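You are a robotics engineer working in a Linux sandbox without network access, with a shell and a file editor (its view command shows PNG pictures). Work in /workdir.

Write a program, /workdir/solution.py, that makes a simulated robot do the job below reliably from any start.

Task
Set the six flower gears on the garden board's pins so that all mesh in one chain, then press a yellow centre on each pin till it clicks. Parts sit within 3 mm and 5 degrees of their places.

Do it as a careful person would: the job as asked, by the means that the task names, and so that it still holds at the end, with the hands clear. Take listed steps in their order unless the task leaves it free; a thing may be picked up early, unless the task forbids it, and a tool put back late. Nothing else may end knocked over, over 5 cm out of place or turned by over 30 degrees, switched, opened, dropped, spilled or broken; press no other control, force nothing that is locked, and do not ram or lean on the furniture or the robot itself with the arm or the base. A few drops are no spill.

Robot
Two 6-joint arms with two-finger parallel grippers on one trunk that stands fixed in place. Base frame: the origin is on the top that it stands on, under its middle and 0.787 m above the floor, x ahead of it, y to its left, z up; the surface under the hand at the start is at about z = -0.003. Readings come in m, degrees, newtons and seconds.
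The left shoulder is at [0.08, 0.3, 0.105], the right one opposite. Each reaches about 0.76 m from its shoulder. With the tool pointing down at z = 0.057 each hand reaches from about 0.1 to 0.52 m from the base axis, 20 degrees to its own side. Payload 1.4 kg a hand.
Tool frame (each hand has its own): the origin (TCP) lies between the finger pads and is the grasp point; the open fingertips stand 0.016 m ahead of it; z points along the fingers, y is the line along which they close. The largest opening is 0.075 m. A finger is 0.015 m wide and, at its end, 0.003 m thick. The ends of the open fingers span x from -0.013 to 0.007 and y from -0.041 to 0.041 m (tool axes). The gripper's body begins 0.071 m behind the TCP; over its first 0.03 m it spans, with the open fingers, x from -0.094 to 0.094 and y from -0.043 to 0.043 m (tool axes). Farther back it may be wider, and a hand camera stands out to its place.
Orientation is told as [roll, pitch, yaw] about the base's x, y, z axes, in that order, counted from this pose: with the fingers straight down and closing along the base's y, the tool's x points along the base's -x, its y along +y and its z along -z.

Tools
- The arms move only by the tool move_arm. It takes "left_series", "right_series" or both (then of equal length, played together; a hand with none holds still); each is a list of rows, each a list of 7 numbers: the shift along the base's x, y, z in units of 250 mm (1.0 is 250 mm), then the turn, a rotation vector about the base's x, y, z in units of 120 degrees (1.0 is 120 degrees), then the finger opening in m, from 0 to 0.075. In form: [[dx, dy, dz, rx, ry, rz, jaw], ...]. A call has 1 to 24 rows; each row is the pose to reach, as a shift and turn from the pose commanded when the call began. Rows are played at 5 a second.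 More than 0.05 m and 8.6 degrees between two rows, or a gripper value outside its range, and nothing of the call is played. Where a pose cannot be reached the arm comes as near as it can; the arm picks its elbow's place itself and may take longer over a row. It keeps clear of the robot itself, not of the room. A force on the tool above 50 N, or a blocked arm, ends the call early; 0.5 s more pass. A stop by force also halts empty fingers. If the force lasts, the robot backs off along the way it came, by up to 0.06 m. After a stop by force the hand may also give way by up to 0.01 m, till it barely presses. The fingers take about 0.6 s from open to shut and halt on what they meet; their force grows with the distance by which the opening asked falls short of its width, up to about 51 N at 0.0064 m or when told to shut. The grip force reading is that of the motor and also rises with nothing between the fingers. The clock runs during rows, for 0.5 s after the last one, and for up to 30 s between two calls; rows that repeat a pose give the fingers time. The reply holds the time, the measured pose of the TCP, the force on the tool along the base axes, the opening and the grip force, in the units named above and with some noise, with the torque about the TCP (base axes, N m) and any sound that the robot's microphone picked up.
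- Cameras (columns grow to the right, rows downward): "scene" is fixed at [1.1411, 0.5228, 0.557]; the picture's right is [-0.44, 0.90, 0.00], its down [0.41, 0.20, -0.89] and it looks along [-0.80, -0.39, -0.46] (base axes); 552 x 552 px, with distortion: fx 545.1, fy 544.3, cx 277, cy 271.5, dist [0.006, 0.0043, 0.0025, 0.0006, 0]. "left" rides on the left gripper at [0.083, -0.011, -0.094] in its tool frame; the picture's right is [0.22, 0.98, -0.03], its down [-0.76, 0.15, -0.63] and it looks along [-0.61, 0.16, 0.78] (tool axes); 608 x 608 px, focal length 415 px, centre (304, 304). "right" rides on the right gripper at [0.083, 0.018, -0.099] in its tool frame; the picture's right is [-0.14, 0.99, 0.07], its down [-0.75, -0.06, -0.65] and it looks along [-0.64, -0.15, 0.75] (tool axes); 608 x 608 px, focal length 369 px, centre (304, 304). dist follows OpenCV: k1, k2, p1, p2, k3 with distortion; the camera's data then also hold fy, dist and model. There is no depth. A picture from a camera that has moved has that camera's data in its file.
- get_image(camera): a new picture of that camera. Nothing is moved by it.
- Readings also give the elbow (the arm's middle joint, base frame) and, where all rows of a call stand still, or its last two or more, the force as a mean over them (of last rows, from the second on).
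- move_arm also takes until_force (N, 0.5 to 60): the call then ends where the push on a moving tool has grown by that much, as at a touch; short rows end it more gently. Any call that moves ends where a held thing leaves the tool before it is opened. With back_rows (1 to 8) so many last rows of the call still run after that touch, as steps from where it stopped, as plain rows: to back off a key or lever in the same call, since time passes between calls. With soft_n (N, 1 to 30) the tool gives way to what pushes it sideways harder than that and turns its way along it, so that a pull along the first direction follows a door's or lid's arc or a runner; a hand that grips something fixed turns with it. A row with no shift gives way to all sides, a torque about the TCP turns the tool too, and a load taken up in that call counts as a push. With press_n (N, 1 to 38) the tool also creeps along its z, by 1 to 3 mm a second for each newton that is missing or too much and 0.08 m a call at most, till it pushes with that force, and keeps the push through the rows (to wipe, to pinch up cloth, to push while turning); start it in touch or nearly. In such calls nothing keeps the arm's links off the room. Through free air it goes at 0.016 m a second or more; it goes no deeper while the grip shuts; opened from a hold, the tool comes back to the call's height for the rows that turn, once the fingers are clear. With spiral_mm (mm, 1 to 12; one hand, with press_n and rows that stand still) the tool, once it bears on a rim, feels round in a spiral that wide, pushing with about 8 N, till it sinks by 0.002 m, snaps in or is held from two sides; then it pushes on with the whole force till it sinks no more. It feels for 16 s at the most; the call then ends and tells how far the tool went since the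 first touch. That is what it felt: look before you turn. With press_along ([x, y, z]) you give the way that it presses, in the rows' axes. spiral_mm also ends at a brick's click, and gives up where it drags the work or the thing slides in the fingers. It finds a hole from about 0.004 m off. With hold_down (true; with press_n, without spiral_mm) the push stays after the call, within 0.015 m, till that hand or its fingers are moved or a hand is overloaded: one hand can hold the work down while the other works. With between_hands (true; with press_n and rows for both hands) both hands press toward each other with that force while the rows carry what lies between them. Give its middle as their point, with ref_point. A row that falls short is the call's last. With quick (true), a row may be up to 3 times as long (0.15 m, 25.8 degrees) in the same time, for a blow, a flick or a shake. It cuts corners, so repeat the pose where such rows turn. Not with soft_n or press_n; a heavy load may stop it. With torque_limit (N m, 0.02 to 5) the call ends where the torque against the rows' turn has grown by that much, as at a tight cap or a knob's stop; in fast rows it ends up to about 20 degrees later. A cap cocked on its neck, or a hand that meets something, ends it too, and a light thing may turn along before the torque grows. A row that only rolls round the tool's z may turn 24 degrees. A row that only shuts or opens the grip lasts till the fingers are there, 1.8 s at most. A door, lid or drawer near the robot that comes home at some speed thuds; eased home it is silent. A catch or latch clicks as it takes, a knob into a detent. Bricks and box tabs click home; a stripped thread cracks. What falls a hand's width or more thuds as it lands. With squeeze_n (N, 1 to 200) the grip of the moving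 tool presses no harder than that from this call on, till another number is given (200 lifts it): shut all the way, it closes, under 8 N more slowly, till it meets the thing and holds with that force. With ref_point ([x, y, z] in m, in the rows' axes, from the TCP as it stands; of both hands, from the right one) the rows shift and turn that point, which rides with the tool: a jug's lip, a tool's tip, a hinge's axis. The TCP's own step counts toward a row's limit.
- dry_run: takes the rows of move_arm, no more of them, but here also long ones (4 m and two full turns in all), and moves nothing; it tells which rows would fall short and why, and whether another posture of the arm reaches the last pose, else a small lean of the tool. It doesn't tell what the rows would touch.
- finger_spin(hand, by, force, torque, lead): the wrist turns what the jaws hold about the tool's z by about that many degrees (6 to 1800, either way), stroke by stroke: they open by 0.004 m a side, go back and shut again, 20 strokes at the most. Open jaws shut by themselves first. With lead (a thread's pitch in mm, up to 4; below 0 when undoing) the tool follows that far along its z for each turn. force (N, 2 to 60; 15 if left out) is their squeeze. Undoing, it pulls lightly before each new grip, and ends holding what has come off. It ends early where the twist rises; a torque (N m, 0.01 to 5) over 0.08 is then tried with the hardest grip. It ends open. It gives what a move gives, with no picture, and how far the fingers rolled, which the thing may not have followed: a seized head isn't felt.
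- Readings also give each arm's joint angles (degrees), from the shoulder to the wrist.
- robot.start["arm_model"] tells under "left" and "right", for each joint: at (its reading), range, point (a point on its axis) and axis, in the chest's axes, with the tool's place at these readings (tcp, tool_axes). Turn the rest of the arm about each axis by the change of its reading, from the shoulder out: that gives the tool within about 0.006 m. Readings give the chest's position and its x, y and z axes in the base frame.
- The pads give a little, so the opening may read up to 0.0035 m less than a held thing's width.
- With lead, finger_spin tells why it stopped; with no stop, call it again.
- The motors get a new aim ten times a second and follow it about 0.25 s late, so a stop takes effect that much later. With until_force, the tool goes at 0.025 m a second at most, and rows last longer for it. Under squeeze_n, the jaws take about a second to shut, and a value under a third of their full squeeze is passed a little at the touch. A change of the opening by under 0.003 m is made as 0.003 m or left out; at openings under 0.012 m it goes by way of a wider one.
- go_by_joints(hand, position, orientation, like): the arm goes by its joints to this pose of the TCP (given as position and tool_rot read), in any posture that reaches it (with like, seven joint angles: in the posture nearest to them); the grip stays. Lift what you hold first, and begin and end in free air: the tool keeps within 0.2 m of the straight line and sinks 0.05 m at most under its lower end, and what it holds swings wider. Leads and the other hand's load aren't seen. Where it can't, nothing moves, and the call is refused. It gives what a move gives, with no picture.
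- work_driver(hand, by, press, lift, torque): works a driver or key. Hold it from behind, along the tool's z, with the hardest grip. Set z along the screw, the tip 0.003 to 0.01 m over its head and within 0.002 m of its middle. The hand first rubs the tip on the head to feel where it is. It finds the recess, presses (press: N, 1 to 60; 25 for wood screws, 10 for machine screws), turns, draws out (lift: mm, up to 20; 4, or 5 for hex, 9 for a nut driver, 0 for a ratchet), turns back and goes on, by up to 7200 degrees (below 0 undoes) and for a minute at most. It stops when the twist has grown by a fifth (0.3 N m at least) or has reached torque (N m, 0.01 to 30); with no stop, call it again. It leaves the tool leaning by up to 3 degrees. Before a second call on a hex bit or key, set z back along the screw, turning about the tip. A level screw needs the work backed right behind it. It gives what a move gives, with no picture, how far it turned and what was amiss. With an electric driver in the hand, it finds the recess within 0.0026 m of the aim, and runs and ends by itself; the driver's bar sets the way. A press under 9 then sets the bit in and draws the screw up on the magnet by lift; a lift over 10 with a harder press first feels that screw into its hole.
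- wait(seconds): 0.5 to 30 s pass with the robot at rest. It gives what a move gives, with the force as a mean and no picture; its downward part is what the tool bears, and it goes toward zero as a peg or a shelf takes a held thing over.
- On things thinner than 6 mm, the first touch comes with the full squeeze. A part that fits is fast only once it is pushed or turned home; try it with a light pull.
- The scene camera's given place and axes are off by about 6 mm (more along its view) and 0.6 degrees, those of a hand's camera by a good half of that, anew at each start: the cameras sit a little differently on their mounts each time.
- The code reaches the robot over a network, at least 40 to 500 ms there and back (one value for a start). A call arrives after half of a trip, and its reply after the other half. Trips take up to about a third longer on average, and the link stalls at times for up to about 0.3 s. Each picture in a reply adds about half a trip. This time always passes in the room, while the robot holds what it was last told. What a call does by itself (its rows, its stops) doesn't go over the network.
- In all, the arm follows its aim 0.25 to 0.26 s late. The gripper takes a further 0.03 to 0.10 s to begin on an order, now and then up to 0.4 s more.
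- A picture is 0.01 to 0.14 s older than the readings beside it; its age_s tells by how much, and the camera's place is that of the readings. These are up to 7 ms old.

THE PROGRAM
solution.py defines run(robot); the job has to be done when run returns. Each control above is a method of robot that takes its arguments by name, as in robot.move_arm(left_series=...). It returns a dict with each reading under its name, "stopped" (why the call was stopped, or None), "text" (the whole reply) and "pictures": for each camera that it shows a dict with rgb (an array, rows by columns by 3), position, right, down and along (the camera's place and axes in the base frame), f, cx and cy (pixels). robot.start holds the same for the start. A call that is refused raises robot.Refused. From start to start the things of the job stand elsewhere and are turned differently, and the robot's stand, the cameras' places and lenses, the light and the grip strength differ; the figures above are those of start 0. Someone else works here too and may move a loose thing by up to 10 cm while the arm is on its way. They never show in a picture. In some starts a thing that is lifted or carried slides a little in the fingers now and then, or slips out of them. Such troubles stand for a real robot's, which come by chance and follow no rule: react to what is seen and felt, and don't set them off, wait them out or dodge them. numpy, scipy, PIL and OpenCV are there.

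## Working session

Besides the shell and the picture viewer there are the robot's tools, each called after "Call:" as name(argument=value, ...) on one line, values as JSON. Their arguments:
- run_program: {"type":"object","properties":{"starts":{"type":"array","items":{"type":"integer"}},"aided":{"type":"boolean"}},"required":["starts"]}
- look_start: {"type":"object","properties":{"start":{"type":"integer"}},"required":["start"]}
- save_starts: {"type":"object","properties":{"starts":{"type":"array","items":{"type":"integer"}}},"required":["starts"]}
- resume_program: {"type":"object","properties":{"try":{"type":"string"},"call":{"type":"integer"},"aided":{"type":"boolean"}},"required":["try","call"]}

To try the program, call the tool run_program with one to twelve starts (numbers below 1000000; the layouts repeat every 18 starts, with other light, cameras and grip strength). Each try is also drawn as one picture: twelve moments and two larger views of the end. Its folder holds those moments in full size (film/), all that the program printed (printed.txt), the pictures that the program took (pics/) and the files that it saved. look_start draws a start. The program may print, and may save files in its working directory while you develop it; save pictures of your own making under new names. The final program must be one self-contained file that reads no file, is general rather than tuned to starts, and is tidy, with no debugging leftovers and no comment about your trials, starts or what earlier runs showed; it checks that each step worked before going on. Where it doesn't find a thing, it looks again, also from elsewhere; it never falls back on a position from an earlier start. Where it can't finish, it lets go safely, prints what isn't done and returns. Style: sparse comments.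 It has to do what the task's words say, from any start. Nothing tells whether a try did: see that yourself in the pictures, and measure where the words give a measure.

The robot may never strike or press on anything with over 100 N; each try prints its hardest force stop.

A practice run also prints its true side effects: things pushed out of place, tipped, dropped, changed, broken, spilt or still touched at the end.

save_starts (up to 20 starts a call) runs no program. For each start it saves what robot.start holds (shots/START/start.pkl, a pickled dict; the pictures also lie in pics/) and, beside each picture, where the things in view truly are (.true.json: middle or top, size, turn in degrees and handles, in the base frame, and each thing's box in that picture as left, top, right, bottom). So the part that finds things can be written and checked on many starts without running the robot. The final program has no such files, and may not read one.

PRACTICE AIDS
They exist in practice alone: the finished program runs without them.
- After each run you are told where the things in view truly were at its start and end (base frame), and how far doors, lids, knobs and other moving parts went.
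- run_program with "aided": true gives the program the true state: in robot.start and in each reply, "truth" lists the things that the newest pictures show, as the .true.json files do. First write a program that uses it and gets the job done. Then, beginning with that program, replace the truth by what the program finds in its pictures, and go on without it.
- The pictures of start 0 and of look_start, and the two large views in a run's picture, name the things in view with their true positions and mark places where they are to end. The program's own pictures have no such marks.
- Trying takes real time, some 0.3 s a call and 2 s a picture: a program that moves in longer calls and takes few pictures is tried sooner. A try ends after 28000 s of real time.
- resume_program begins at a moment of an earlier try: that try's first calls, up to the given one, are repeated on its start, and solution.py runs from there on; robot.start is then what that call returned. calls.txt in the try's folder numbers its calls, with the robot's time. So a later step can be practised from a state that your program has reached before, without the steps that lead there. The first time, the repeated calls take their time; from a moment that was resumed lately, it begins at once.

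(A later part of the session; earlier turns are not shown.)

```bash
cd /workdir && cat src/arm.py src/log.py
```

```text
# ---------------------------------------------------------------- the arms

OPEN = 0.075
LIMITS = np.array([[-125, 100], [-60, 112], [20, 168], [-85, 85], [30, 150], [-112, 112]])
READY = np.array([0, 25, 75, 80, 90, 0.0])
STIFFNESS = np.array([80, 80, 80, 10, 10, 10]) * RAD


def within_limits(q, margin):
    return q is not None and ((q > LIMITS[:, 0] + margin) & (q < LIMITS[:, 1] - margin)).all()


def string_of_balls(a, b, radius, count):
    return np.c_[np.linspace(a, b, count), np.full(count, radius)]


def gripper_balls(width, eye):
    corners = [box((back, (back + front) / 2, front), (0, thick), (z,)) * MM + [0, width / 2, 0]
               for z, back, front, thick in FINGER_SECTIONS]
    finger = np.vstack([np.linspace(a, b, n) for a, b, n in zip(corners, corners[1:], (5, 3, 2))]).reshape(-1, 3)
    fingers = np.vstack([finger, finger * [1, -1, 1]])
    body = box((-0.08, -0.04, 0), (-0.04, 0, 0.04), (-0.078,))
    return np.vstack([np.c_[fingers, np.zeros(len(fingers))], np.c_[body, np.full(len(body), 0.025)],
                      string_of_balls([-0.044, 0, -0.11], [-0.044, 0, -0.19], 0.036, 3),
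                      np.r_[eye[:3, 3] - 0.008 * eye[:3, 2], 0.018]])


class Arm:
    """Postures are joint readings; poses are where the tool truly is, by the calibration."""

    def __init__(self, robot, side):
        self.robot, self.side = robot, side
        self.chain = Chain(robot.start["arm_model"][side], np.array(robot.start["chest position"]))
        self.error, self.trim = np.zeros(len(Chain.ERROR_SPREAD)), np.zeros(6)
        self.jaw, self.held, self.grip = OPEN, None, None
        self.sweeps, self.clicked = 0, False
        self.note(robot.start)
        self.aim = self.first = self.q
        view = View(robot.start["pictures"][side])
        self.told_mount = inv(self.chain.forward(self.q)[0]) @ view.pose
        self.mount, self.mount_miss = find_mount(view, self.told_mount, self.width)

    def note(self, reply):
        roll, pitch, yaw = reply[self.side + "_tool_rot"]
        axes = spin(yaw) @ rot([0, pitch * RAD, 0]) @ rot([roll * RAD, 0, 0]) @ FINGERS_DOWN
        coarse = np.array(reply[self.side + "_joint angles"])[Chain.JOINTS]
        fine = self.chain.solve(frame(axes, reply[self.side + "_position"]), coarse)
        self.q = coarse if fine is None else fine
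        self.width = reply[self.side + "_width"]
        self.load = np.r_[reply[self.side + "_contact_force"], reply[self.side + "_wrist_torque"]]
        self.clicked |= any(word in str(reply.get("heard")) for word in ("snap", "click"))
        self.reply = reply

    def pose(self, q=None):
        return self.chain.true_pose(self.q if q is None else q, self.error)

    def posture(self, goal, near=None, margin=0.0):
        """The joint readings that give the pose goal, or None."""
        if near is None:
            near = READY + np.eye(6)[0] * bearing(goal[:3, 3] - self.chain.foot) * self.chain.axis[0, 2]
        q = self.chain.readings_for(goal, self.error, near)
        if within_limits(q, margin) and self.room_at_foot(q) > 3 * MM * margin:
            return q if within_limits(self.chain.solve(goal, q), margin) else None
        return None

    def room_at_foot(self, q):
        ends = apply(self.chain.forward(q)[0], [self.mount[:3, 3], np.zeros(3)])
        return clearance(np.c_[ends, [0.1, 0.1]], [solid(self.chain.foot, 0.115, 0)])

    def reach(self, goal):
        """The posture for goal; at the edge of the arm's reach the tool leans a little."""
        axis = np.cross(unit(flat3(goal[:3, 3]) - self.chain.foot), UP)
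        for lean in (0, 1.5, 3, 5, 8, -3):
            q = self.posture(frame(rot(axis * lean * RAD) @ goal[:3, :3], goal[:3, 3]), margin=-2.5)
            if q is not None:
                return q
        raise Trouble(f"the {self.side} hand can't reach {goal[:3, 3].round(3)}")

    def balls(self, q, gripper):
        """Centres and radii of balls that fill the arm; gripper has those in the tool's frame."""
        T, p, _ = self.chain.forward(q + self.chain.offsets(q, self.error))
        stand = self.chain.stand(self.error)
        T, p = stand @ T, apply(stand, p)
        links = [string_of_balls(p[1], p[2], 0.04, 6)[1:], string_of_balls(p[2], p[3], 0.042, 6), np.r_[p[4], 0.055]]
        return np.vstack([np.c_[apply(T, gripper[:, :3]), gripper[:, 3]]] + links)

    def gripper(self):
        balls = gripper_balls(max(self.width, self.jaw), self.mount)
        if self.held is None:
            return balls
        skin = apply(self.grip, cylinder(self.held.radius, 0, self.held.height / 2))
        return np.vstack([balls, np.c_[skin, np.zeros(len(skin))], np.r_[self.grip[:3, 3], 0]])

    def look(self):
        view = View(self.robot.get_image(camera=self.side)["pictures"][self.side], self)
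        view.update()
        view.hide([apply(inv(self.mount), hull) for hull in gripper_hulls(self.width)])
        return view

    def grips(self, part):
        return abs(self.width + 1.2 * MM - part.grip_width) < 3 * MM

    def held_hulls(self):
        return [apply(inv(self.mount) @ self.grip, hull) for hull in self.held.hulls()] if self.held else []

    def play(self, postures, **options):
        """Commands one posture a row."""
        postures = self.steps([self.aim, postures[0]], 0.04) + postures[1:]
        for first in range(0, len(postures), 24):
            part = postures[first:first + 24]
            origin = self.chain.forward(self.aim)[0]
            poses = [self.chain.forward(q)[0] for q in part]
            rows = [np.r_[(T - origin)[:3, 3] / 0.25, rotvec(T[:3, :3] @ origin[:3, :3].T) / RAD / 120, self.jaw].tolist()
                    for T in poses]
            try:
                self.note(self.robot.move_arm(**{self.side + "_series": rows}, **options))
            except self.robot.Refused as refusal:
                raise Trouble(f"a move was refused: {refusal}")
            why = self.reply["stopped"] or next((key for key in self.reply if "out of reach" in key), None)
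            self.aim = self.q if why else part[-1]
            if why:
                raise Trouble(f"the {self.side} hand was stopped: {why}")

    def steps(self, stations, step):
        """Postures along straight lines in joint space, no more than step apart at the tool."""
        postures = []
        for a, b in zip(stations, stations[1:]):
            speeds = np.array([(b - a) * RAD @ self.chain.motions(q)[1] for q in np.linspace(a, b, 4)])
            count = max(length(speeds[:, :3]).max() / step, length(speeds[:, 3:]).max() / (7 * RAD), 1)
            postures += list(np.linspace(a, b, math.ceil(count) + 1)[1:])
        return postures

    def lifted(self, q, height, reach):
        """A posture over q at that height and within that reach, with as little extra lean as it takes."""
        T = self.pose(q)
        out = flat3(T[:3, 3]) - self.chain.foot
        for extra in range(0, 50, 6):
            axes = rot(np.cross(unit(out), UP) * extra * RAD) @ T[:3, :3]
            for radius in min(length(out), reach) - np.array([0, 0.03, 0.06]):
                found = self.posture(frame(axes, self.chain.foot + unit(out) * radius + UP * max(height, T[2, 3])), q)
                if found is not None:
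                    return found
        return q

    def route(self, goal, solids):
        """The lowest way to the posture goal that keeps clear of solids, or None."""
        gripper, best = self.gripper(), None
        ends = [self.balls(q, gripper) for q in (self.q, goal)]
        gaps = [clearance(end, solids) for end in ends]
        straight = [(0, 1)] if min(end[0, 2] for end in ends) > 0.06 else []
        for height, reach in straight + list(product((0.11, 0.14, 0.18, 0.24, 0.3), (1, 0.4, 0.3))):
            over = [self.lifted(q, height, reach) for q in (self.q, goal)] if height else []
            postures = self.steps([self.aim] + over + [goal], 0.025 if self.held else 0.035)
            spare = 1.0
            for q in postures:
                balls = self.balls(q, gripper)
                needed = min([0.02] + [gap + 0.2 * length(balls[0] - end[0]) - 0.004 for gap, end in zip(gaps, ends)])
                spare = min(spare, clearance(balls, solids) - needed, 3 * (self.room_at_foot(q) + 0.008))
            if best is None or spare > best[0]:
                best = spare, postures
            if spare >= 0:
                break
        return best[1] if best[0] > -0.018 else None

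    def travel(self, goal, solids):
        postures = self.route(goal, solids)
        if postures is None:
            raise Trouble(f"no free way for the {self.side} arm")
        self.trim = np.zeros(6)
        self.play(postures + [goal])

    def glide(self, goal, step=6 * MM):
        """Goes straight to the pose goal."""
        start = self.pose()
        shift, turn = (goal - start)[:3, 3], rotvec(goal[:3, :3] @ start[:3, :3].T)
        count = math.ceil(max(length(shift) / step, length(turn) / (3 * RAD), 1))
        trim = self.trim * (shift[2] < 0)
        self.play([self.reach(frame(rot(turn * t) @ start[:3, :3], start[:3, 3] + shift * t)) + trim
                   for t in np.arange(1, count + 1) / count])

    def settle(self, goal):
        """Comes down onto goal with a fading wobble, so that the joints' friction leaves the same small error."""
        q, over = self.reach(goal), self.reach(raised(goal, 8 * MM))
        course = [(1, 0.7), (1, -0.6), (0.85, 0.45), (0.7, -0.3), (0.55, 0.2), (0.4, -0.1), (0.2, 0), (0, 0)]
        postures = [q + (over - q) * up + wobble * np.array([1, 0, 1, 1.5, 1.5, 1.5]) + self.trim for up, wobble in course]
        self.play(self.steps([self.aim, postures[0]], 0.015) + postures[1:])
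        self.trim = np.clip(self.trim + 0.6 * (q - self.q), -1.5, 1.5)

    def press(self, place, force):
        """Held up at the pose place, pushes straight down: each soft joint is led on by its torque over its stiffness."""
        q = self.reach(place)
        true = self.chain.solve(place, q)
        lead = np.clip(-force * self.chain.motions(true)[1][:, 2] / STIFFNESS,
                       LIMITS[:, 0] - 2.5 - np.minimum(q, true), LIMITS[:, 1] + 2.5 - np.maximum(q, true))
        self.play(self.steps([self.aim, q + lead], 8 * MM) + [q + lead] * 2)

    def set_jaw(self, jaw, **options):
        self.jaw = float(np.clip(jaw, 0, OPEN))
        self.play([self.aim] * 2, **options)


def solid(place, top, radius, half=(0, 0), yaw=0.0):
    """An upright rounded box that reaches down without end."""
    return [place[0], place[1], top, radius, half[0], half[1], math.cos(yaw * RAD), math.sin(yaw * RAD)]


def clearance(balls, solids):
    x, y, top, radius, half_x, half_y, cos, sin = np.asarray(solids).T
    dx, dy = balls[:, :1] - x, balls[:, 1:2] - y
    u, v = np.abs(dx * cos + dy * sin) - half_x, np.abs(dy * cos - dx * sin) - half_y
    beside = np.hypot(np.maximum(u, 0), np.maximum(v, 0)) + np.minimum(np.maximum(u, v), 0) - radius
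    above = balls[:, 2:3] - top
    gaps = np.hypot(np.maximum(beside, 0), np.maximum(above, 0)) + np.minimum(np.maximum(beside, above), 0)
    return (gaps - balls[:, 3:]).min()


import pickle, traceback, time as _time, zlib
LOG, MOVES, LINES = [], [], []
_print=print
def print(*a):
    if not str(a[0]).startswith('Setback'): _print(*a)
class Tap:
    def __init__(s,robot): s.r=robot; s.start=robot.start; s.Refused=robot.Refused; s.n=0; s.time=0
    def get_image(s,**k):
        s.n+=1; s.last=s.r.get_image(**k); return s.last
    def move_arm(s,**k):
        s.n+=1; r=s.r.move_arm(**k); s.time=r['time']; return r
    def __getattr__(s,n):
        s.n+=1; return getattr(s.r,n)
def dbg(*a):
    LINES.append('%d %.0f '%(dbg.tap.n,dbg.tap.time)+' '.join(str(round(float(x),3) if isinstance(x,float) else x) for x in a).replace('np.float64',''))
dbg.done=lambda item: LOG[-1].update(seat=item.seat,released=True,done=item.part.name)
dbg.note=lambda view,**k: view.log.update(k)
_look,_play,_run=Arm.look,Arm.play,run
def look(self):
    v=_look(self); r=self.robot.last; pic=dict(r['pictures'][self.side])
    pic['rgb']=cv2.imencode('.png',np.ascontiguousarray(pic['rgb'],np.uint8),[cv2.IMWRITE_PNG_COMPRESSION,1])[1]
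    v.log=dict(side=self.side,q=self.q,pic=pic,truth=r.get('truth'),width=self.width,call=self.robot.n,error=self.error,mount=self.mount,
        tag='/'.join(f.name for f in traceback.extract_stack()[-4:-1]),held=self.held and self.held.name,grip=self.grip)
    v.number=len(LOG); LOG.append(v.log); return v
def play(self,postures,**k):
    try: return _play(self,postures,**k)
    finally: MOVES.append(dict(side=self.side,aim=self.aim,q=self.q,load=self.load,call=self.robot.n,rows=len(postures),jaw=self.jaw,
        reply={a:b for a,b in self.reply.items() if a not in('pictures','truth','arm_model')},tag='/'.join(f.name for f in traceback.extract_stack()[-4:-1])))
Arm.look,Arm.play=look,play
_travel=Arm.travel
def travel(self,goal,solids):
    n=self.held and self.held.name.split()[-1]
    if n and DROPS.get(n,0)>0 and not self.held.turn and 'lower' in [f.name for f in traceback.extract_stack()] and RNG.random()<0.6:
        P=self.route(goal,solids)
        if P and len(P)>4:
            DROPS[n]-=1; k=RNG.integers(1,len(P)-2); self.play(P[:k]); self.jaw=self.width+0.006; self.play(P[k:k+3]); self.set_jaw(0)
            raise Trouble('DEV DROP')
    _travel(self,goal,solids)
Arm.travel=travel
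DROPS=globals().get('DROPS',{}); RNG=np.random.default_rng()
def run(robot):
    dbg.tap=Tap(robot); t0=_time.process_time()
    try: _run(dbg.tap)
    except Exception: dbg(traceback.format_exc()); print(traceback.format_exc()[-400:])
    finally:
        b=dbg.job.room.board; dbg('cpu',_time.process_time()-t0,'pictures',len(LOG))
        open('dbg.txt','w').write('\n'.join(LINES)+'\n')
        pickle.dump(dict(start=robot.start,log=LOG,moves=MOVES,board=b and vars(b)),open('log.pkl','wb'))
```

```bash
cd /workdir && cat src/parts.py
```

```text
# ---------------------------------------------------------------- gears and centres

MODULE = 5 * MM
DISC, HUB_TOP, HUB_RADIUS, BORE_RADIUS = 7.4 * MM, 20.2 * MM, 10.95 * MM, 4.35 * MM
CRANK_ARM, CRANK_RADIUS, CRANK_TOP = 28 * MM, 5.7 * MM, 34 * MM
TOOTH = np.array([[-6.25, 3.0], [0.0, 3.2], [4.0, 1.1]]) * MM
STRIPE = np.array([12.2, -1.3, 1.35]) * MM
CAP_RADIUS, CAP_WALL, CAP_TOP = 10.5 * MM, 10 * MM, 17 * MM
GEARS = {"white": (8, None), "blue": (10, 213), "pink": (11, 326), "orange": (12, 22), "purple": (14, 270),
         "red": (16, 355)}
CRANKED = "red"
STRIPE_EDGE, TOP_EDGE, OUTLINE, HUB_EDGE, BORE_EDGE = range(5)


def hue_match(view, hue, width):
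    return np.exp(-(((view.hue - hue + 180) % 360 - 180) / width) ** 4)


class Guess:
    """A part's likely pose, taken into the camera's frame; it may be off by reach along axes and by tilt (rad) about them."""

    def __init__(self, view, pose, reach, tilt, axes=np.eye(3)):
        self.pose, self.axes = inv(view.pose) @ pose, view.pose[:3, :3].T @ axes
        self.reach, self.tilt = np.array(reach), tilt
        self.pixels_per_mm = view.f[0] * MM / length(self.pose[:3, 3])

    def shifts(self, step, most=1.0):
        spans = np.minimum(self.reach[:2], most)
        return box(*[np.linspace(-s, s, 2 * math.ceil(s / step) + 1) for s in spans], (0,)) @ self.axes.T

    def misfit(self, pose):
        tilt = self.pose[:3, :2] @ (pose[:3, 2] @ self.pose[:3, 1::-1] * [-1, 1])
        return np.r_[(pose - self.pose)[:3, 3] @ self.axes / self.reach, tilt @ self.axes / self.tilt]


class Gear:
    fair, rocking, tip_gap, turn = 0.5, 0.18, 3.5 * MM, 0

    def __init__(self, colour, scale):
        self.name, self.scale = colour + " gear", scale
        self.teeth, self.hue = GEARS[colour]
        self.crank = colour == CRANKED
        self.step = 2 * math.pi / self.teeth
        pitch = self.teeth * MODULE / 2
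        self.radius, self.height = (pitch + TOOTH[2, 0]) * scale[0], HUB_TOP * scale[2]
        self.grip_width, self.grip_floor, self.seat_height = 2 * HUB_RADIUS * scale[0], DISC * scale[2], 1.5 * MM
        self.opening = self.grip_width + 16 * MM
        flank = TOOTH + [pitch, 0]
        self.outline = self.around(np.vstack([flank * [1, -1], flank[::-1]]))
        self.posts = [cylinder(HUB_RADIUS, DISC, HUB_TOP) * scale]
        if self.crank:
            self.posts.append(cylinder(CRANK_RADIUS, DISC, CRANK_TOP, CRANK_ARM) * scale)

        middle, length = (pitch + STRIPE[1] + STRIPE[0]) / 2, (pitch + STRIPE[1] - STRIPE[0]) / 2
        a = np.array([0, 30, 60, 90, 120, 150, 180, 210, 240, 270, 300, 330]) * RAD
        stripe = self.around(np.c_[middle + length * np.cos(a), STRIPE[2] * np.sin(a)], DISC)
        stripe_way = self.around(np.c_[-length * np.sin(a), STRIPE[2] * np.cos(a)])
        side = np.roll(self.outline, -1, 0) - self.outline
        tip = np.arange(len(side)) % 6 == 2
        rim = np.vstack([(self.outline + t * side)[m] for t, m in ((0.3, ~tip), (0.7, ~tip), (0.5, tip))])
        rim_way = np.vstack([side[~tip], side[~tip], side[tip]])
        ring, ring_way = circle(24), circle(24, math.pi / 2)
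        groups = [(stripe, stripe_way, STRIPE_EDGE), (rim + UP * DISC * scale, rim_way, TOP_EDGE),
                  (rim, rim_way, OUTLINE), ((ring * HUB_RADIUS + UP * HUB_TOP) * scale, ring_way, HUB_EDGE),
                  ((ring * BORE_RADIUS + UP * (HUB_TOP - MM)) * scale, ring_way, BORE_EDGE)]
        self.edge = np.vstack([g[0] for g in groups])
        self.way = np.vstack([g[1] / np.linalg.norm(g[1], axis=1, keepdims=True) for g in groups])
        self.group = np.concatenate([[g[2]] * len(g[0]) for g in groups])

        between = np.array([math.cos(self.step / 2), math.sin(self.step / 2)])
        self.probes = [self.around([[middle + k * length, 0] for k in (-0.5, 0.1, 0.65)], DISC),
                       self.around([[pitch + 2 * MM, 0]], DISC),
                       self.around([between * (pitch + MM), [pitch + 8 * MM, 0]], DISC),
                       (circle(5) * 2 * MM + UP * (HUB_TOP - MM)) * scale]

    def around(self, xy, z=0.0):
        return np.vstack([flat3(xy, z) @ rot(UP * k * self.step).T for k in range(self.teeth)]) * self.scale

    def hulls(self):
        return [cylinder(self.radius * 1.02, 0, self.grip_floor)] + self.posts

    def colour(self, view):
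        if self.hue is None:
            low = view.smooth.min(2)
            return np.clip(np.log((low + 10) / blur(low + 10, 25)) * 3, 0, 1) * np.clip(2.5 - 7 * view.sat, 0, 1)
        floor = {22: 0.4, 355: 0.35}.get(self.hue, 0.15)
        return hue_match(view, self.hue, 17 if floor > 0.2 else 26) * np.clip((view.sat - floor) / 0.25, 0, 1)

    def walls(self, view, pose):
        return []

    def stripes(self, view):
        """An image in which the petals' stripes are bright."""
        r, g, b = cv2.split(np.log(view.smooth + 25))
        return 4 * ((r + g) / 2 - b) if self.hue is None else {213: r, 22: b}.get(self.hue, g)

    def search(self, view, guess, tilts):
        """Likely poses near the guess, by a template's score."""
        size = guess.pixels_per_mm
        stripes, colour, shade = self.stripes(view), blur(self.colour(view), 0.8 * size), np.log(view.val + 10)
        ridge = np.clip((blur(stripes, 0.9 * size) - blur(stripes, 2.5 * size)) / 0.12, -1, 1)
        hole = np.clip((blur(shade, 5 * size) - blur(shade, 1.5 * size)) / 0.2, -1, 1)
        maps = [m * view.clear for m in (ridge, 0.5 * colour - 0.25, 0.25 - 0.5 * colour, 0.2 * hole)]

        def best(centre, spins, shifts):
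            R = np.array([centre[:3, :3] @ rot(UP * s) for s in spins])
            score = 0
            for image, points in zip(maps, self.probes):
                p = (points @ R.transpose(0, 2, 1) + centre[:3, 3]).astype(np.float32)
                score = score + sample(image, view.pixels(p[:, None] + shifts[:, None].astype(np.float32))).mean(2)
            i, j = np.unravel_index(score.argmax(), score.shape)
            return score[i, j], frame(R[i], centre[:3, 3] + shifts[j])

        spins = (np.arange(8) - 4) / 8 * self.step
        found = [best(guess.pose, spins, guess.shifts(1.6 * MM))]
        for tilt in tilts:
            tilted = found[0][1] @ frame(rot(tilt), UP * self.radius * length(tilt))
            found.append(best(tilted, spins, guess.shifts(1.5 * MM, 6 * MM)))
        found.sort(key=lambda f: -f[0])
        return [best(p, spins[1:] / 4, guess.shifts(0.7 * MM, 1.4 * MM))[1] for _, p in found[:3]]

    def turn_to_crank(self, view, pose):
        wood = hue_match(view, 28, 16) * (view.sat > 0.2) * view.clear
        post = np.array([[CRANK_ARM, 0, z] for z in np.linspace(DISC + 2 * MM, CRANK_TOP, 9)]) * self.scale
        weight = np.linspace(2, 0.3, 9)
        options = [pose @ frame(rot(UP * k * self.step)) for k in range(self.teeth)]
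        return max(options, key=lambda p: sample(wood, view.pixels(apply(p, post))) @ weight)

    def refine(self, view, start, guess):
        stripes, colour, size, x = self.stripes(view), self.colour(view), guess.pixels_per_mm, np.zeros(11)
        for reach, noise in ((max(3, 2 * size), 1.0), (max(2.5, 1.2 * size), 0.6), (2, 0.4), (2, 0.4)):
            pose = nudged(start, x)
            uv, n = view.normals(apply(pose, self.edge), -self.way @ pose[:3, :3].T)
            body = np.zeros(view.clear.shape, np.uint8)
            for z in np.linspace(0, self.grip_floor, 9):
                cv2.fillPoly(body, [np.round(view.pixels(apply(pose, self.outline + UP * z))).astype(np.int32)], 1)
            posts = [grow(view.cover([apply(pose, p)]), 2) for p in self.posts]
            use = view.sees(uv) & ((self.group >= HUB_EDGE) | ~view.lookup(posts[0], uv))
            use &= (self.group != OUTLINE) | ~view.lookup(body > 0, uv + 2 * n)
            if self.crank:
                use &= ~view.lookup(posts[1], uv)
            if use.mean() < 0.25 or use[self.group == STRIPE_EDGE].mean() < 0.1:
                return None
            uv, n, group, points = uv[use], n[use], self.group[use], self.edge[use]
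            steps = np.arange(-reach, reach + 0.1, 0.25)
            line, half = uv[:, None] + steps[:, None] * n[:, None], 0.8 * n[:, None]
            inner, outer = sample(view.smooth, line - half), sample(view.smooth, line + half)
            response = np.linalg.norm(inner - outer, axis=2) / (inner.mean((1, 2)) + 20)[:, None]
            for kind, image in ((STRIPE_EDGE, stripes), (BORE_EDGE, -view.val), (OUTLINE, colour if self.hue else None)):
                if image is not None:
                    rows = group == kind
                    fall = sample(image, (line - half)[rows]) - sample(image, (line + half)[rows])
                    response[rows] = fall if kind == STRIPE_EDGE and not self.hue else response[rows] * (fall > 0)
            offset, height = peak(response, steps)
            good = (height > 0.06) & (np.abs(offset) < reach - 0.4)
            edge = uv + offset[:, None] * n
            sigma = noise * np.array([1, 1.5, 2, 1.5, 1.5])[group]

            def residuals(y):
                moved = nudged(start, y)
                miss = ((view.pixels(apply(moved, points)) - edge) * n).sum(1) + y[6:][group]
                return (miss / sigma)[good], np.r_[guess.misfit(moved), y[6:] / 0.3]

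            x, _ = fit(residuals, x, 3)
        close = np.zeros(len(good), bool)
        close[good] = np.abs(residuals(x)[0] * sigma[good]) < 0.45 + 0.12 * size
        quality = (close[group == STRIPE_EDGE].mean() + close[group != STRIPE_EDGE].mean()) / 2
        return Record(part=self, pose=view.pose @ nudged(start, x), quality=quality, seen=use.mean())

    def locate(self, view, guess, loose=False):
        """The match of the gear near the guess, or None; a loose one may be tilted and turned any way."""
        slope = 5.5 * MM / self.radius
        tilts = np.vstack([circle(8) * slope, circle(4) * slope / 2])
        best = None
        for options in ([], tilts)[:1 + loose]:
            for pose in self.search(view, guess, options):
                if self.crank and loose:
                    pose = self.turn_to_crank(view, pose)
                found = self.refine(view, pose, guess)
                if found and (best is None or found.quality > best.quality):
                    best = found
            if best and best.quality > 0.7:
                break
        return best


class Cap:
    """A centre that stands upright, lies on its side (turn 90, its dome along x) or upside down (turn 180)."""
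    name, crank = "yellow centre", False
    fair, rocking, tip_gap = 0.55, 0.01, 2 * MM

    def __init__(self, scale, turn=0, forms=None):
        self.turn, self.forms = turn, forms or [self]
        self.radius, self.tall = CAP_RADIUS * scale[0], CAP_TOP * scale[2]
        self.grip_width, self.grip_floor, self.seat_height = 2 * self.radius, 0.0, 22.5 * MM * scale[2]
        self.opening, self.height = self.grip_width + 12 * MM, self.grip_width if turn == 90 else self.tall
        dome = [(CAP_RADIUS * math.cos(a), CAP_WALL + (CAP_TOP - CAP_WALL) * math.sin(a))
                for a in np.linspace(0, 1.5, 10)]
        self.body = self.resting(86 if turn == 90 else turn)
        self.skin = apply(self.body, np.vstack([circle(48) * r + UP * z for r, z in [(CAP_RADIUS, 0.0)] + dome]) * scale)
        if not turn:
            self.forms += [Cap(scale, other, self.forms) for other in (90, 180)]

    def resting(self, turn):
        R = rot([0, turn * RAD, 0])
        return frame(R, UP * (self.radius * abs(R[2, 0]) + self.tall / 2 * abs(R[2, 2])) - R[:, 2] * self.tall / 2)

    def hulls(self):
        return [self.skin[::3]]

    def colour(self, view):
        return hue_match(view, 50, 20) * view.sat

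    def walls(self, view, pose):
        """Bearings along which straight edges, such as a tray's rim, run close by the centre."""
        view, shade, out = copy(view), np.log(view.smooth + 20), circle(72)[:, None, None]
        view.hide([apply(inv(view.pose) @ pose, self.skin)])
        lines = pose[:3, 3] + MM * (5 * UP + out * np.arange(9, 22)[:, None, None] + np.cross(UP, out) * np.arange(-27, 28, 3)[:, None])
        inner, outer = (view.project(lines + side * MM * out) for side in (-1.2, 1.2))
        seen = view.sees(inner) & view.sees(outer)
        step = np.ma.array(sample(shade, outer) - sample(shade, inner), mask=np.stack([~seen] * 3, -1))
        strength = (length(np.ma.median(step, axis=2).filled(0)) * (seen.sum(2) > 7)).max(1)
        strongest = np.max([np.roll(strength, k) for k in range(-10, 11)], axis=0)
        return [5 * k + 90 for k in np.nonzero((strength == strongest) & (strength > 0.3))[0]]

    def edges(self, view, pose):
        """Points on the outline, and their pixels and normals."""
        uv = view.pixels(apply(pose, self.skin))
        hull = cv2.convexHull(uv.astype(np.float32), returnPoints=False)[:, 0]
        hull = np.r_[hull, hull[0]]
        way = np.r_[0, np.cumsum(length(np.diff(uv[hull], axis=0)))]
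        points = np.array([np.interp(np.arange(48) * way[-1] / 48, way, c) for c in self.skin[hull].T]).T
        return points, *view.normals(apply(pose, points), unit(np.roll(points, -1, 0) - np.roll(points, 1, 0)) @ pose[:3, :3].T)

    def search(self, view, guess, colour):
        _, uv, n = self.edges(view, guess.pose)
        shifts, middle = guess.shifts(MM), apply(guess.pose, UP * self.height / 2)
        uv = view.pixels(middle + shifts)[:, None] + (uv - view.pixels(middle)) * (middle[2] / (middle + shifts)[:, 2, None, None])
        gap = (0.6 + 0.6 * guess.pixels_per_mm) * n
        across, along = (length(sample(view.smooth, uv - g) - sample(view.smooth, uv + g)) for g in (gap, gap[:, ::-1] * [1, -1]))
        contrast = np.clip(5 * (sample(colour, uv - gap) - sample(colour, uv + gap)), -1, 1)
        score = (contrast + (across - along) / (across + along + 8)) * view.sees(uv)
        return frame(None, shifts[score.sum(1).argmax()]) @ guess.pose

    def refine(self, view, guess, colour, holes):
        start, size, x = self.search(view, guess, colour), guess.pixels_per_mm, np.zeros(6)
        for span in (2 + size, 2 + size / 2, 2):
            points, uv, n = self.edges(view, nudged(start, x))
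            steps = np.arange(-span, span + 0.1, 0.25)
            line, half = uv[:, None] + steps[:, None] * n[:, None], 0.8 * n[:, None]
            fall = sample(colour, line - 4 * half) - sample(colour, line + 4 * half)
            across, along = (length(sample(view.smooth, line - h) - sample(view.smooth, line + h))
                             for h in (half, half[..., ::-1] * [1, -1]))
            offset, height = peak(np.maximum(across - along, 0) * np.clip(0.6 + 3 * fall, 0, 1), steps)
            use = view.sees(uv)
            good = use & (height > 2) & (np.abs(offset) < span - 0.4)
            if good.sum() < 10:
                return None
            edge = uv + offset[:, None] * n

            def residuals(y):
                miss = ((view.pixels(apply(nudged(start, y), points)) - edge) * n).sum(1)
                return miss[good] / 0.7, np.r_[guess.misfit(nudged(start, y)), y[5] / (0.2 if self.turn == 90 else 1e-3)]

            x, _ = fit(residuals, x, 3)
        close = np.zeros(len(good))
        close[good] = np.exp(-(residuals(x)[0] * 0.7 / (0.7 + 0.12 * size)) ** 2)
        filled = np.clip(sample(colour, 0.5 * (uv + uv.mean(0)))[use].mean() / 0.4, 0, 1)
        body = nudged(start, x) @ self.body
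        bore_shows = unit(body[:3, 3]) @ body[:3, 2]
        if bore_shows > 0.3:
            filled *= np.interp(sample(holes, view.pixels(apply(body, circle(6) * 2 * MM))).mean(), (0.05, 0.3), (0.6, 1.1))
        elif bore_shows < 0.1:
            inside = np.vstack([uv + share * (uv.mean(0) - uv) for share in (0.5, 0.7, 0.9)])
            filled *= np.interp((sample(holes, inside) * view.sees(inside)).max(), (0.12, 0.3), (1, 0.6))
        return Record(part=self, pose=view.pose @ nudged(start, x), quality=filled * close[use].mean(), seen=use.mean())

    def locate(self, view, guess, loose=False):
        """The match of a centre near the guess, or None; a loose one may lie any way up."""
        filled = cv2.morphologyEx(view.val, cv2.MORPH_CLOSE, np.ones((2 * int(4.5 * guess.pixels_per_mm) + 3,) * 2))
        images = self.colour(view), 1 - (view.val + 5) / (filled + 5)
        best = first = self.refine(view, guess, *images)
        for form in self.forms if loose and first and first.quality > 0.15 else ():
            for yaw in range(0, 360, 30) if form.turn == 90 else (0,):
                near = Guess(view, first.pose @ frame(spin(yaw)), (4 * MM, 4 * MM, 2 * MM), self.rocking)
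                found = form.refine(view, near, *images)
                if found and found.quality * (1 if form is best.part else 0.95 * found.seen) > best.quality:
                    best = found
        return best
```

```bash
cd /workdir && cat src/kin.py src/view.py; cat t45.py; cat tr.sh; ls runs | tail -20
```

```text
"""Sets six flower gears on the garden board's pins so that they mesh, then clicks a yellow centre onto each pin.

The hand cameras survey the table and map the board, and the arms are calibrated against that map.
Every pick and placement is then steered by the hand's camera and checked with it.
"""
import math
from contextlib import suppress
from copy import copy
from functools import lru_cache
from itertools import permutations, product
from types import SimpleNamespace as Record

import cv2
import numpy as np

UP = np.array([0.0, 0.0, 1.0])
FINGERS_DOWN = np.diag([-1.0, 1.0, -1.0])
RAD = math.pi / 180
MM = 0.001


class Trouble(Exception):
    """A step that did not work."""


# ---------------------------------------------------------------- geometry

def length(v):
    return np.linalg.norm(v, axis=-1)


def unit(v):
    return np.asarray(v, float) / (length(v)[..., None] + 1e-12)


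def wrap(angle, period=360.0):
    return (angle + period / 2) % period - period / 2


def bearing(v):
    return math.atan2(v[1], v[0]) / RAD


def rot(v):
    return cv2.Rodrigues(np.asarray(v, float))[0]


def rotvec(R):
    return cv2.Rodrigues(np.ascontiguousarray(R))[0].ravel()


def spin(degrees):
    return rot(UP * degrees * RAD)


def frame(R=None, p=(0, 0, 0)):
    T = np.eye(4)
    if R is not None:
        T[:3, :3] = R
    T[:3, 3] = p
    return T


def inv(T):
    return frame(T[:3, :3].T, -T[:3, :3].T @ T[:3, 3])


def apply(T, p):
    return np.asarray(p, float) @ T[:3, :3].T + T[:3, 3]


def nudged(T, x):
    return T @ frame(rot(x[3:6]), x[:3])


def raised(T, height):
    return frame(None, UP * height) @ T


def slant(T):
    return math.acos(np.clip(T[2, 2], -1, 1)) / RAD


def circle(count, start=0.0):
    a = start + np.arange(count) * 2 * math.pi / count
    return np.c_[np.cos(a), np.sin(a), np.zeros(count)]


def box(xs, ys, zs):
    return np.array([[x, y, z] for x in xs for y in ys for z in zs], float)


def cylinder(radius, low, high, x=0.0):
    return np.vstack([circle(16) * radius + [x, 0, z] for z in (low, high)])


def flat3(xy, z=0.0):
    xy = np.asarray(xy, float)[..., :2]
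    return np.concatenate([xy, np.full(xy.shape[:-1] + (1,), z)], -1)


def tool_axes(yaw, lean):
    """Fingers down, leaning outward by lean, facing yaw (degrees)."""
    return spin(yaw) @ rot([0, -lean * RAD, 0]) @ FINGERS_DOWN


def fit(residuals, x, rounds=6, eps=1e-5):
    """Gauss-Newton; residuals(x) gives (data under a Cauchy loss, priors)."""
    x = np.array(x, float)
    for _ in range(rounds):
        data, prior = residuals(x)
        r = np.r_[data, prior]
        J = np.array([np.concatenate(residuals(x + d)) - r for d in np.eye(len(x)) * eps]).T / eps
        w = np.r_[1 / (1 + (data / 2) ** 2), np.ones(len(prior))]
        H = J.T @ (J * w[:, None]) + 1e-9 * np.eye(len(x))
        step = np.linalg.solve(H, -J.T @ (w * r))
        x += step
        if step @ H @ step < 0.01:
            break
    return x, np.linalg.inv(H)


class Chain:
    """One arm's kinematics; angles in degrees."""
    JOINTS = [0, 1, 3, 4, 5, 6]
    # Joint offsets (degrees), sag (degrees per N m), the foot's shift and tilt, and the gripper's seat on the wrist.
    ERROR_SPREAD = np.r_[1, 0.5, 0.5, 3.5, 2, 3, 0.04, 0.08, 0.15, 0.5, 16 * MM, 8 * MM, 4 * MM, 0.4 * RAD, 0.9 * RAD,
                         [0.3 * MM] * 3, [0.3 * RAD] * 3]
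    SAG = np.array([0.05, 0.11, 0.23, 0.4])

    def __init__(self, model, chest):
        self.at = np.array(model["at"])[self.JOINTS]
        self.range = np.array(model["range"], float)[self.JOINTS]
        self.point = np.array(model["point"])[self.JOINTS] + chest
        self.axis = unit(np.array(model["axis"])[self.JOINTS])
        self.skew = np.cross(np.eye(3), self.axis[:, None])
        u, _, vt = np.linalg.svd(np.array(model["tool_axes"]).T)
        self.tool = frame(u @ vt, np.array(model["tcp"]) + chest)
        self.foot = flat3(self.point[0])

    def forward(self, q):
        """The tool's pose, and each joint's place and axis."""
        a = ((q - self.at) * RAD)[:, None, None]
        turns = np.eye(3) + np.sin(a) * self.skew + (1 - np.cos(a)) * (self.skew @ self.skew)
        R, t, points, axes = np.eye(3), np.zeros(3), np.empty((6, 3)), np.empty((6, 3))
        for j in range(6):
            points[j], axes[j] = R @ self.point[j] + t, R @ self.axis[j]
            R = R @ turns[j]
            t = points[j] - R @ self.point[j]
        return frame(R, t) @ self.tool, points, axes

    def motions(self, q):
        """The tool's pose, and its shift and turn per radian of each joint."""
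        T, points, axes = self.forward(q)
        arm = T[:3, 3] - points
        return T, np.hstack([axes[:, [1, 2, 0]] * arm[:, [2, 0, 1]] - axes[:, [2, 0, 1]] * arm[:, [1, 2, 0]], axes])

    def solve(self, T, q):
        weight = np.array([1, 1, 1, 0.2, 0.2, 0.2])
        for _ in range(20):
            now, J = self.motions(q)
            e = np.concatenate([T[:3, 3] - now[:3, 3], rotvec(T[:3, :3] @ now[:3, :3].T)]) * weight
            if e @ e < 1e-9:
                return q
            J = J * weight
            step = J @ np.linalg.solve(J.T @ J + 1e-5 * np.eye(6), e) / RAD
            new = np.clip(q + step * min(1.0, 30 / np.abs(step).max()), self.range[:, 0] - 2, self.range[:, 1] + 2)
            if np.abs(new - q).max() < 1e-4:
                break
            q = new
        return None

    def offsets(self, q, error):
        T, p, axes = self.forward(q)
        centres = np.array([(p[1] + p[2]) / 2, (p[2] + p[3]) / 2, p[4], apply(T, [-0.04, 0, -0.09])])
        weights = np.array([12, 9, 7, 8])[:, None]
        levers = [((centres[j - 1:] - p[j]) * weights[j - 1:]).sum(0) for j in (1, 2, 3, 4)]
        torques = np.array([a[1] * m[0] - a[0] * m[1] for a, m in zip(axes[1:5], levers)])
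        return error[:6] + np.r_[0, (error[6:10] + self.SAG) * torques, 0]

    def stand(self, error):
        R = rot([error[13], error[14], 0])
        return frame(R, self.foot - R @ self.foot + error[10:13])

    def true_pose(self, q, error):
        return self.stand(error) @ nudged(self.forward(q + self.offsets(q, error))[0], error[15:])

    def readings_for(self, goal, error, near):
        true = self.solve(inv(self.stand(error)) @ goal @ inv(nudged(frame(), error[15:])), near)
        return None if true is None else true - self.offsets(true - error[:6], error)


# ---------------------------------------------------------------- pictures

def sample(image, uv):
    flat = np.nan_to_num(uv.reshape(-1, 2)).astype(np.float32)
    count = len(flat)
    grid = np.zeros((count // 1024 + 1, 1024, 2), np.float32)
    grid.reshape(-1, 2)[:count] = flat
    out = cv2.remap(image, grid, None, cv2.INTER_LINEAR, borderMode=cv2.BORDER_REPLICATE)
    return out.reshape((-1,) + image.shape[2:])[:count].reshape(uv.shape[:-1] + image.shape[2:])


def peak(response, steps, reach=1.5):
    """Sub-pixel place and height of the maximum along the last axis."""
    top = response.max(-1, keepdims=True)
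    near = np.abs(steps - steps[response.argmax(-1)][..., None]) <= reach
    w = np.maximum(response - 0.6 * top, 0) * near + 1e-9 * near
    return (w * steps).sum(-1) / w.sum(-1), top[..., 0]


def blur(image, sigma):
    return cv2.GaussianBlur(image, (0, 0), sigma)


def grow(mask, radius):
    disc = cv2.getStructuringElement(cv2.MORPH_ELLIPSE, (2 * radius + 1,) * 2)
    return cv2.dilate(mask.astype(np.uint8), disc) > 0


def shrink(mask, radius):
    return ~grow(~mask, radius)


@lru_cache(maxsize=4)
def developed(data, shape):
    """A picture smoothed, and its hue, saturation and value; few are kept, to save memory."""
    smooth = blur(np.frombuffer(data, np.uint8).reshape(shape).astype(np.float32), 0.7)
    return smooth, *cv2.split(cv2.cvtColor(blur(smooth, 0.8), cv2.COLOR_RGB2HSV))


class View:
    smooth, hue, sat, val = (property(lambda self, k=k: developed(*self.raw)[k]) for k in range(4))

    def __init__(self, picture, arm=None):
        self.arm, self.q = arm, arm and arm.q
        rgb = np.asarray(picture["rgb"], np.uint8)
        self.raw, self.size = (rgb.tobytes(), rgb.shape), np.array(rgb.shape[1::-1])
        self.f = np.array([picture["f"], picture.get("fy", picture["f"])])
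        self.centre = np.array([picture["cx"], picture["cy"]]) - 0.5
        u, _, vt = np.linalg.svd(np.array([picture["right"], picture["down"], picture["along"]]).T)
        self.pose = frame(u @ vt, picture["position"])
        self.clear = np.ones(rgb.shape[:2], bool)

    def update(self):
        self.pose = self.arm.pose(self.q) @ self.arm.mount

    def pixels(self, p):
        return self.f * p[..., :2] / np.maximum(p[..., 2:], 1e-3) + self.centre

    def project(self, p):
        return self.pixels(apply(inv(self.pose), p))

    def rays(self, uv):
        return flat3((np.asarray(uv, float) - self.centre) / self.f, 1.0)

    def on_plane(self, uv, z, pose=None):
        pose = self.pose if pose is None else pose
        d = self.rays(uv) @ pose[:3, :3].T
        return pose[:3, 3] + d * (z - pose[2, 3]) / np.minimum(d[..., 2:], -1e-3)

    def lookup(self, mask, uv, margin=2):
        inside = ((uv >= margin) & (uv <= self.size - 1 - margin)).all(-1)
        ij = np.clip(np.round(uv), 0, self.size - 1).astype(int)
        return inside & mask[ij[..., 1], ij[..., 0]]

    def sees(self, uv, margin=2):
        return self.lookup(self.clear, uv, margin)

    def cover(self, hulls):
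        """Mask of convex bodies, each given by its corners in the camera's frame."""
        mask = np.zeros(self.clear.shape, np.uint8)
        for hull in hulls:
            hull = hull[hull[:, 2] > 0.01]
            if len(hull) > 2:
                cv2.fillConvexPoly(mask, cv2.convexHull(np.round(self.pixels(hull)).astype(np.int32)), 1)
        return mask > 0

    def hide(self, hulls):
        self.clear = self.clear & ~grow(self.cover(hulls), 3)

    def normals(self, p, tangent):
        uv = self.pixels(p)
        t = self.pixels(p + 1e-4 * tangent) - uv
        t /= np.linalg.norm(t, axis=-1, keepdims=True) + 1e-12
        return uv, np.stack([t[..., 1], -t[..., 0]], -1)


# ---------------------------------------------------------------- the gripper in its own camera

FINGER_OUTLINE = np.array([[-33.4, 0.75, -15], [-7, 0, 16.5], [5.25, 0, 15.5], [5.25, 2.5, 16.1], [5.1, 6.3, -4]]) * MM
FINGER_SECTIONS = [(16.5, -7, 5.5, 3), (-16, -35, 6, 9), (-50, -60, 9, 27), (-75, -68, 10, 26)]


def gripper_hulls(width):
    sections = [box((back, front), (0, thick), (z,)) * MM + [0, width / 2, 0]
                for z, back, front, thick in FINGER_SECTIONS]
    fingers = [np.vstack(pair) * [1, side, 1] for pair in zip(sections, sections[1:]) for side in (1, -1)]
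    return fingers + [box((-0.07, 0.012), (-0.055, 0.055), (-0.068, -0.12))]


def find_mount(view, mount, width):
    """The camera's true place on the gripper, from the outline of the fingers."""
    shares = [np.linspace(0.1, 0.9, n)[:, None] for n in (14, 6, 4, 12)]
    pieces = list(zip(FINGER_OUTLINE, FINGER_OUTLINE[1:], shares))
    outline = np.vstack([a + t * (b - a) for a, b, t in pieces]) + [0, width / 2, 0]
    tangent = np.vstack([unit(b - a) + 0 * t for a, b, t in pieces])
    outline, tangent = np.array([outline, outline * [1, -1, 1]]), np.array([tangent, tangent * [-1, 1, -1]])
    grey = view.smooth.mean(2)
    level = np.log(grey + 20)
    shifts = np.mgrid[-26:27, -26:27].reshape(2, -1).T[:, None]
    steps = np.arange(-4, 4.1, 0.25)
    x = np.zeros(6)
    for coarse in (True, False, False):
        to_camera = inv(nudged(mount, x))
        uv, n = view.normals(apply(to_camera, outline), tangent @ to_camera[:3, :3].T)
        for k in range(2 if coarse else 0):
            contrast = sample(level, uv[k] + shifts + 2 * n[k]) - sample(level, uv[k] + shifts - 2 * n[k])
            uv[k] += shifts[np.minimum(contrast, 0.5).sum(1).argmax()]
        line = uv[..., None, :] + steps[:, None] * n[..., None, :]
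        offset, _ = peak(sample(grey, line + 0.7 * n[..., None, :]) - sample(grey, line - 0.7 * n[..., None, :]), steps)
        edge = uv + offset[..., None] * n

        def residuals(y):
            miss = ((view.pixels(apply(inv(nudged(mount, y)), outline)) - edge) * n).sum(-1)
            return miss.ravel() / 0.5, y / [0.003, 0.003, 0.005, 0.006, 0.006, 0.006]

        x, _ = fit(residuals, x)
    return nudged(mount, x), np.abs(residuals(x)[0]).mean()
from lib import *
# story of detours with the true state of the nearest loose centre
import re
r=sys.argv[1]; D=pickle.load(open(f'runs/{r}/log.pkl','rb')); a=int(sys.argv[2]) if len(sys.argv)>2 else 0; z=int(sys.argv[3]) if len(sys.argv)>3 else 9999
for line in open(f'runs/{r}/dbg.txt'):
    w=line.split()
    if not w[0].isdigit() or not a<=int(w[0])<=z: continue
    s=re.sub(r"[(),']",'',line.strip()).replace('yellow centre','cap')
    if w[2]=='see':
        l=D['log'][int(w[3])]
        if 'approach' not in l['tag']: continue
        v=np.array(l['pic']['position'])+0.17*np.array(l['pic']['along'])
        t=[t for t in l['truth'] if t['name']=='flower centre' and t['tilt']>5]
        t=t and min(t,key=lambda t:length(v-t['centre']))
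        if t: print('   ',' '.join(s.split()[2:]),'TRUE',t['centre'],t['tilt'])
    elif re.search('TROUBLE|found y|DETOUR|snap',line): print(s[:90])
#!/bin/bash
# tr.sh run [before] [max] : context of the troubles
grep -B${2:-3} -m${3:-6} TROUBLE /workdir/runs/$1/dbg.txt | tr -d ',()' | cut -c1-150
019_start6
019_start7
019_start8
019_start9
020_start11
020_start12
020_start14
020_start3
020_start6
020_start7
020_start8
020_start9
021_start13
021_start15
021_start16
021_start4
022_start13
022_start15
022_start16
022_start4
```

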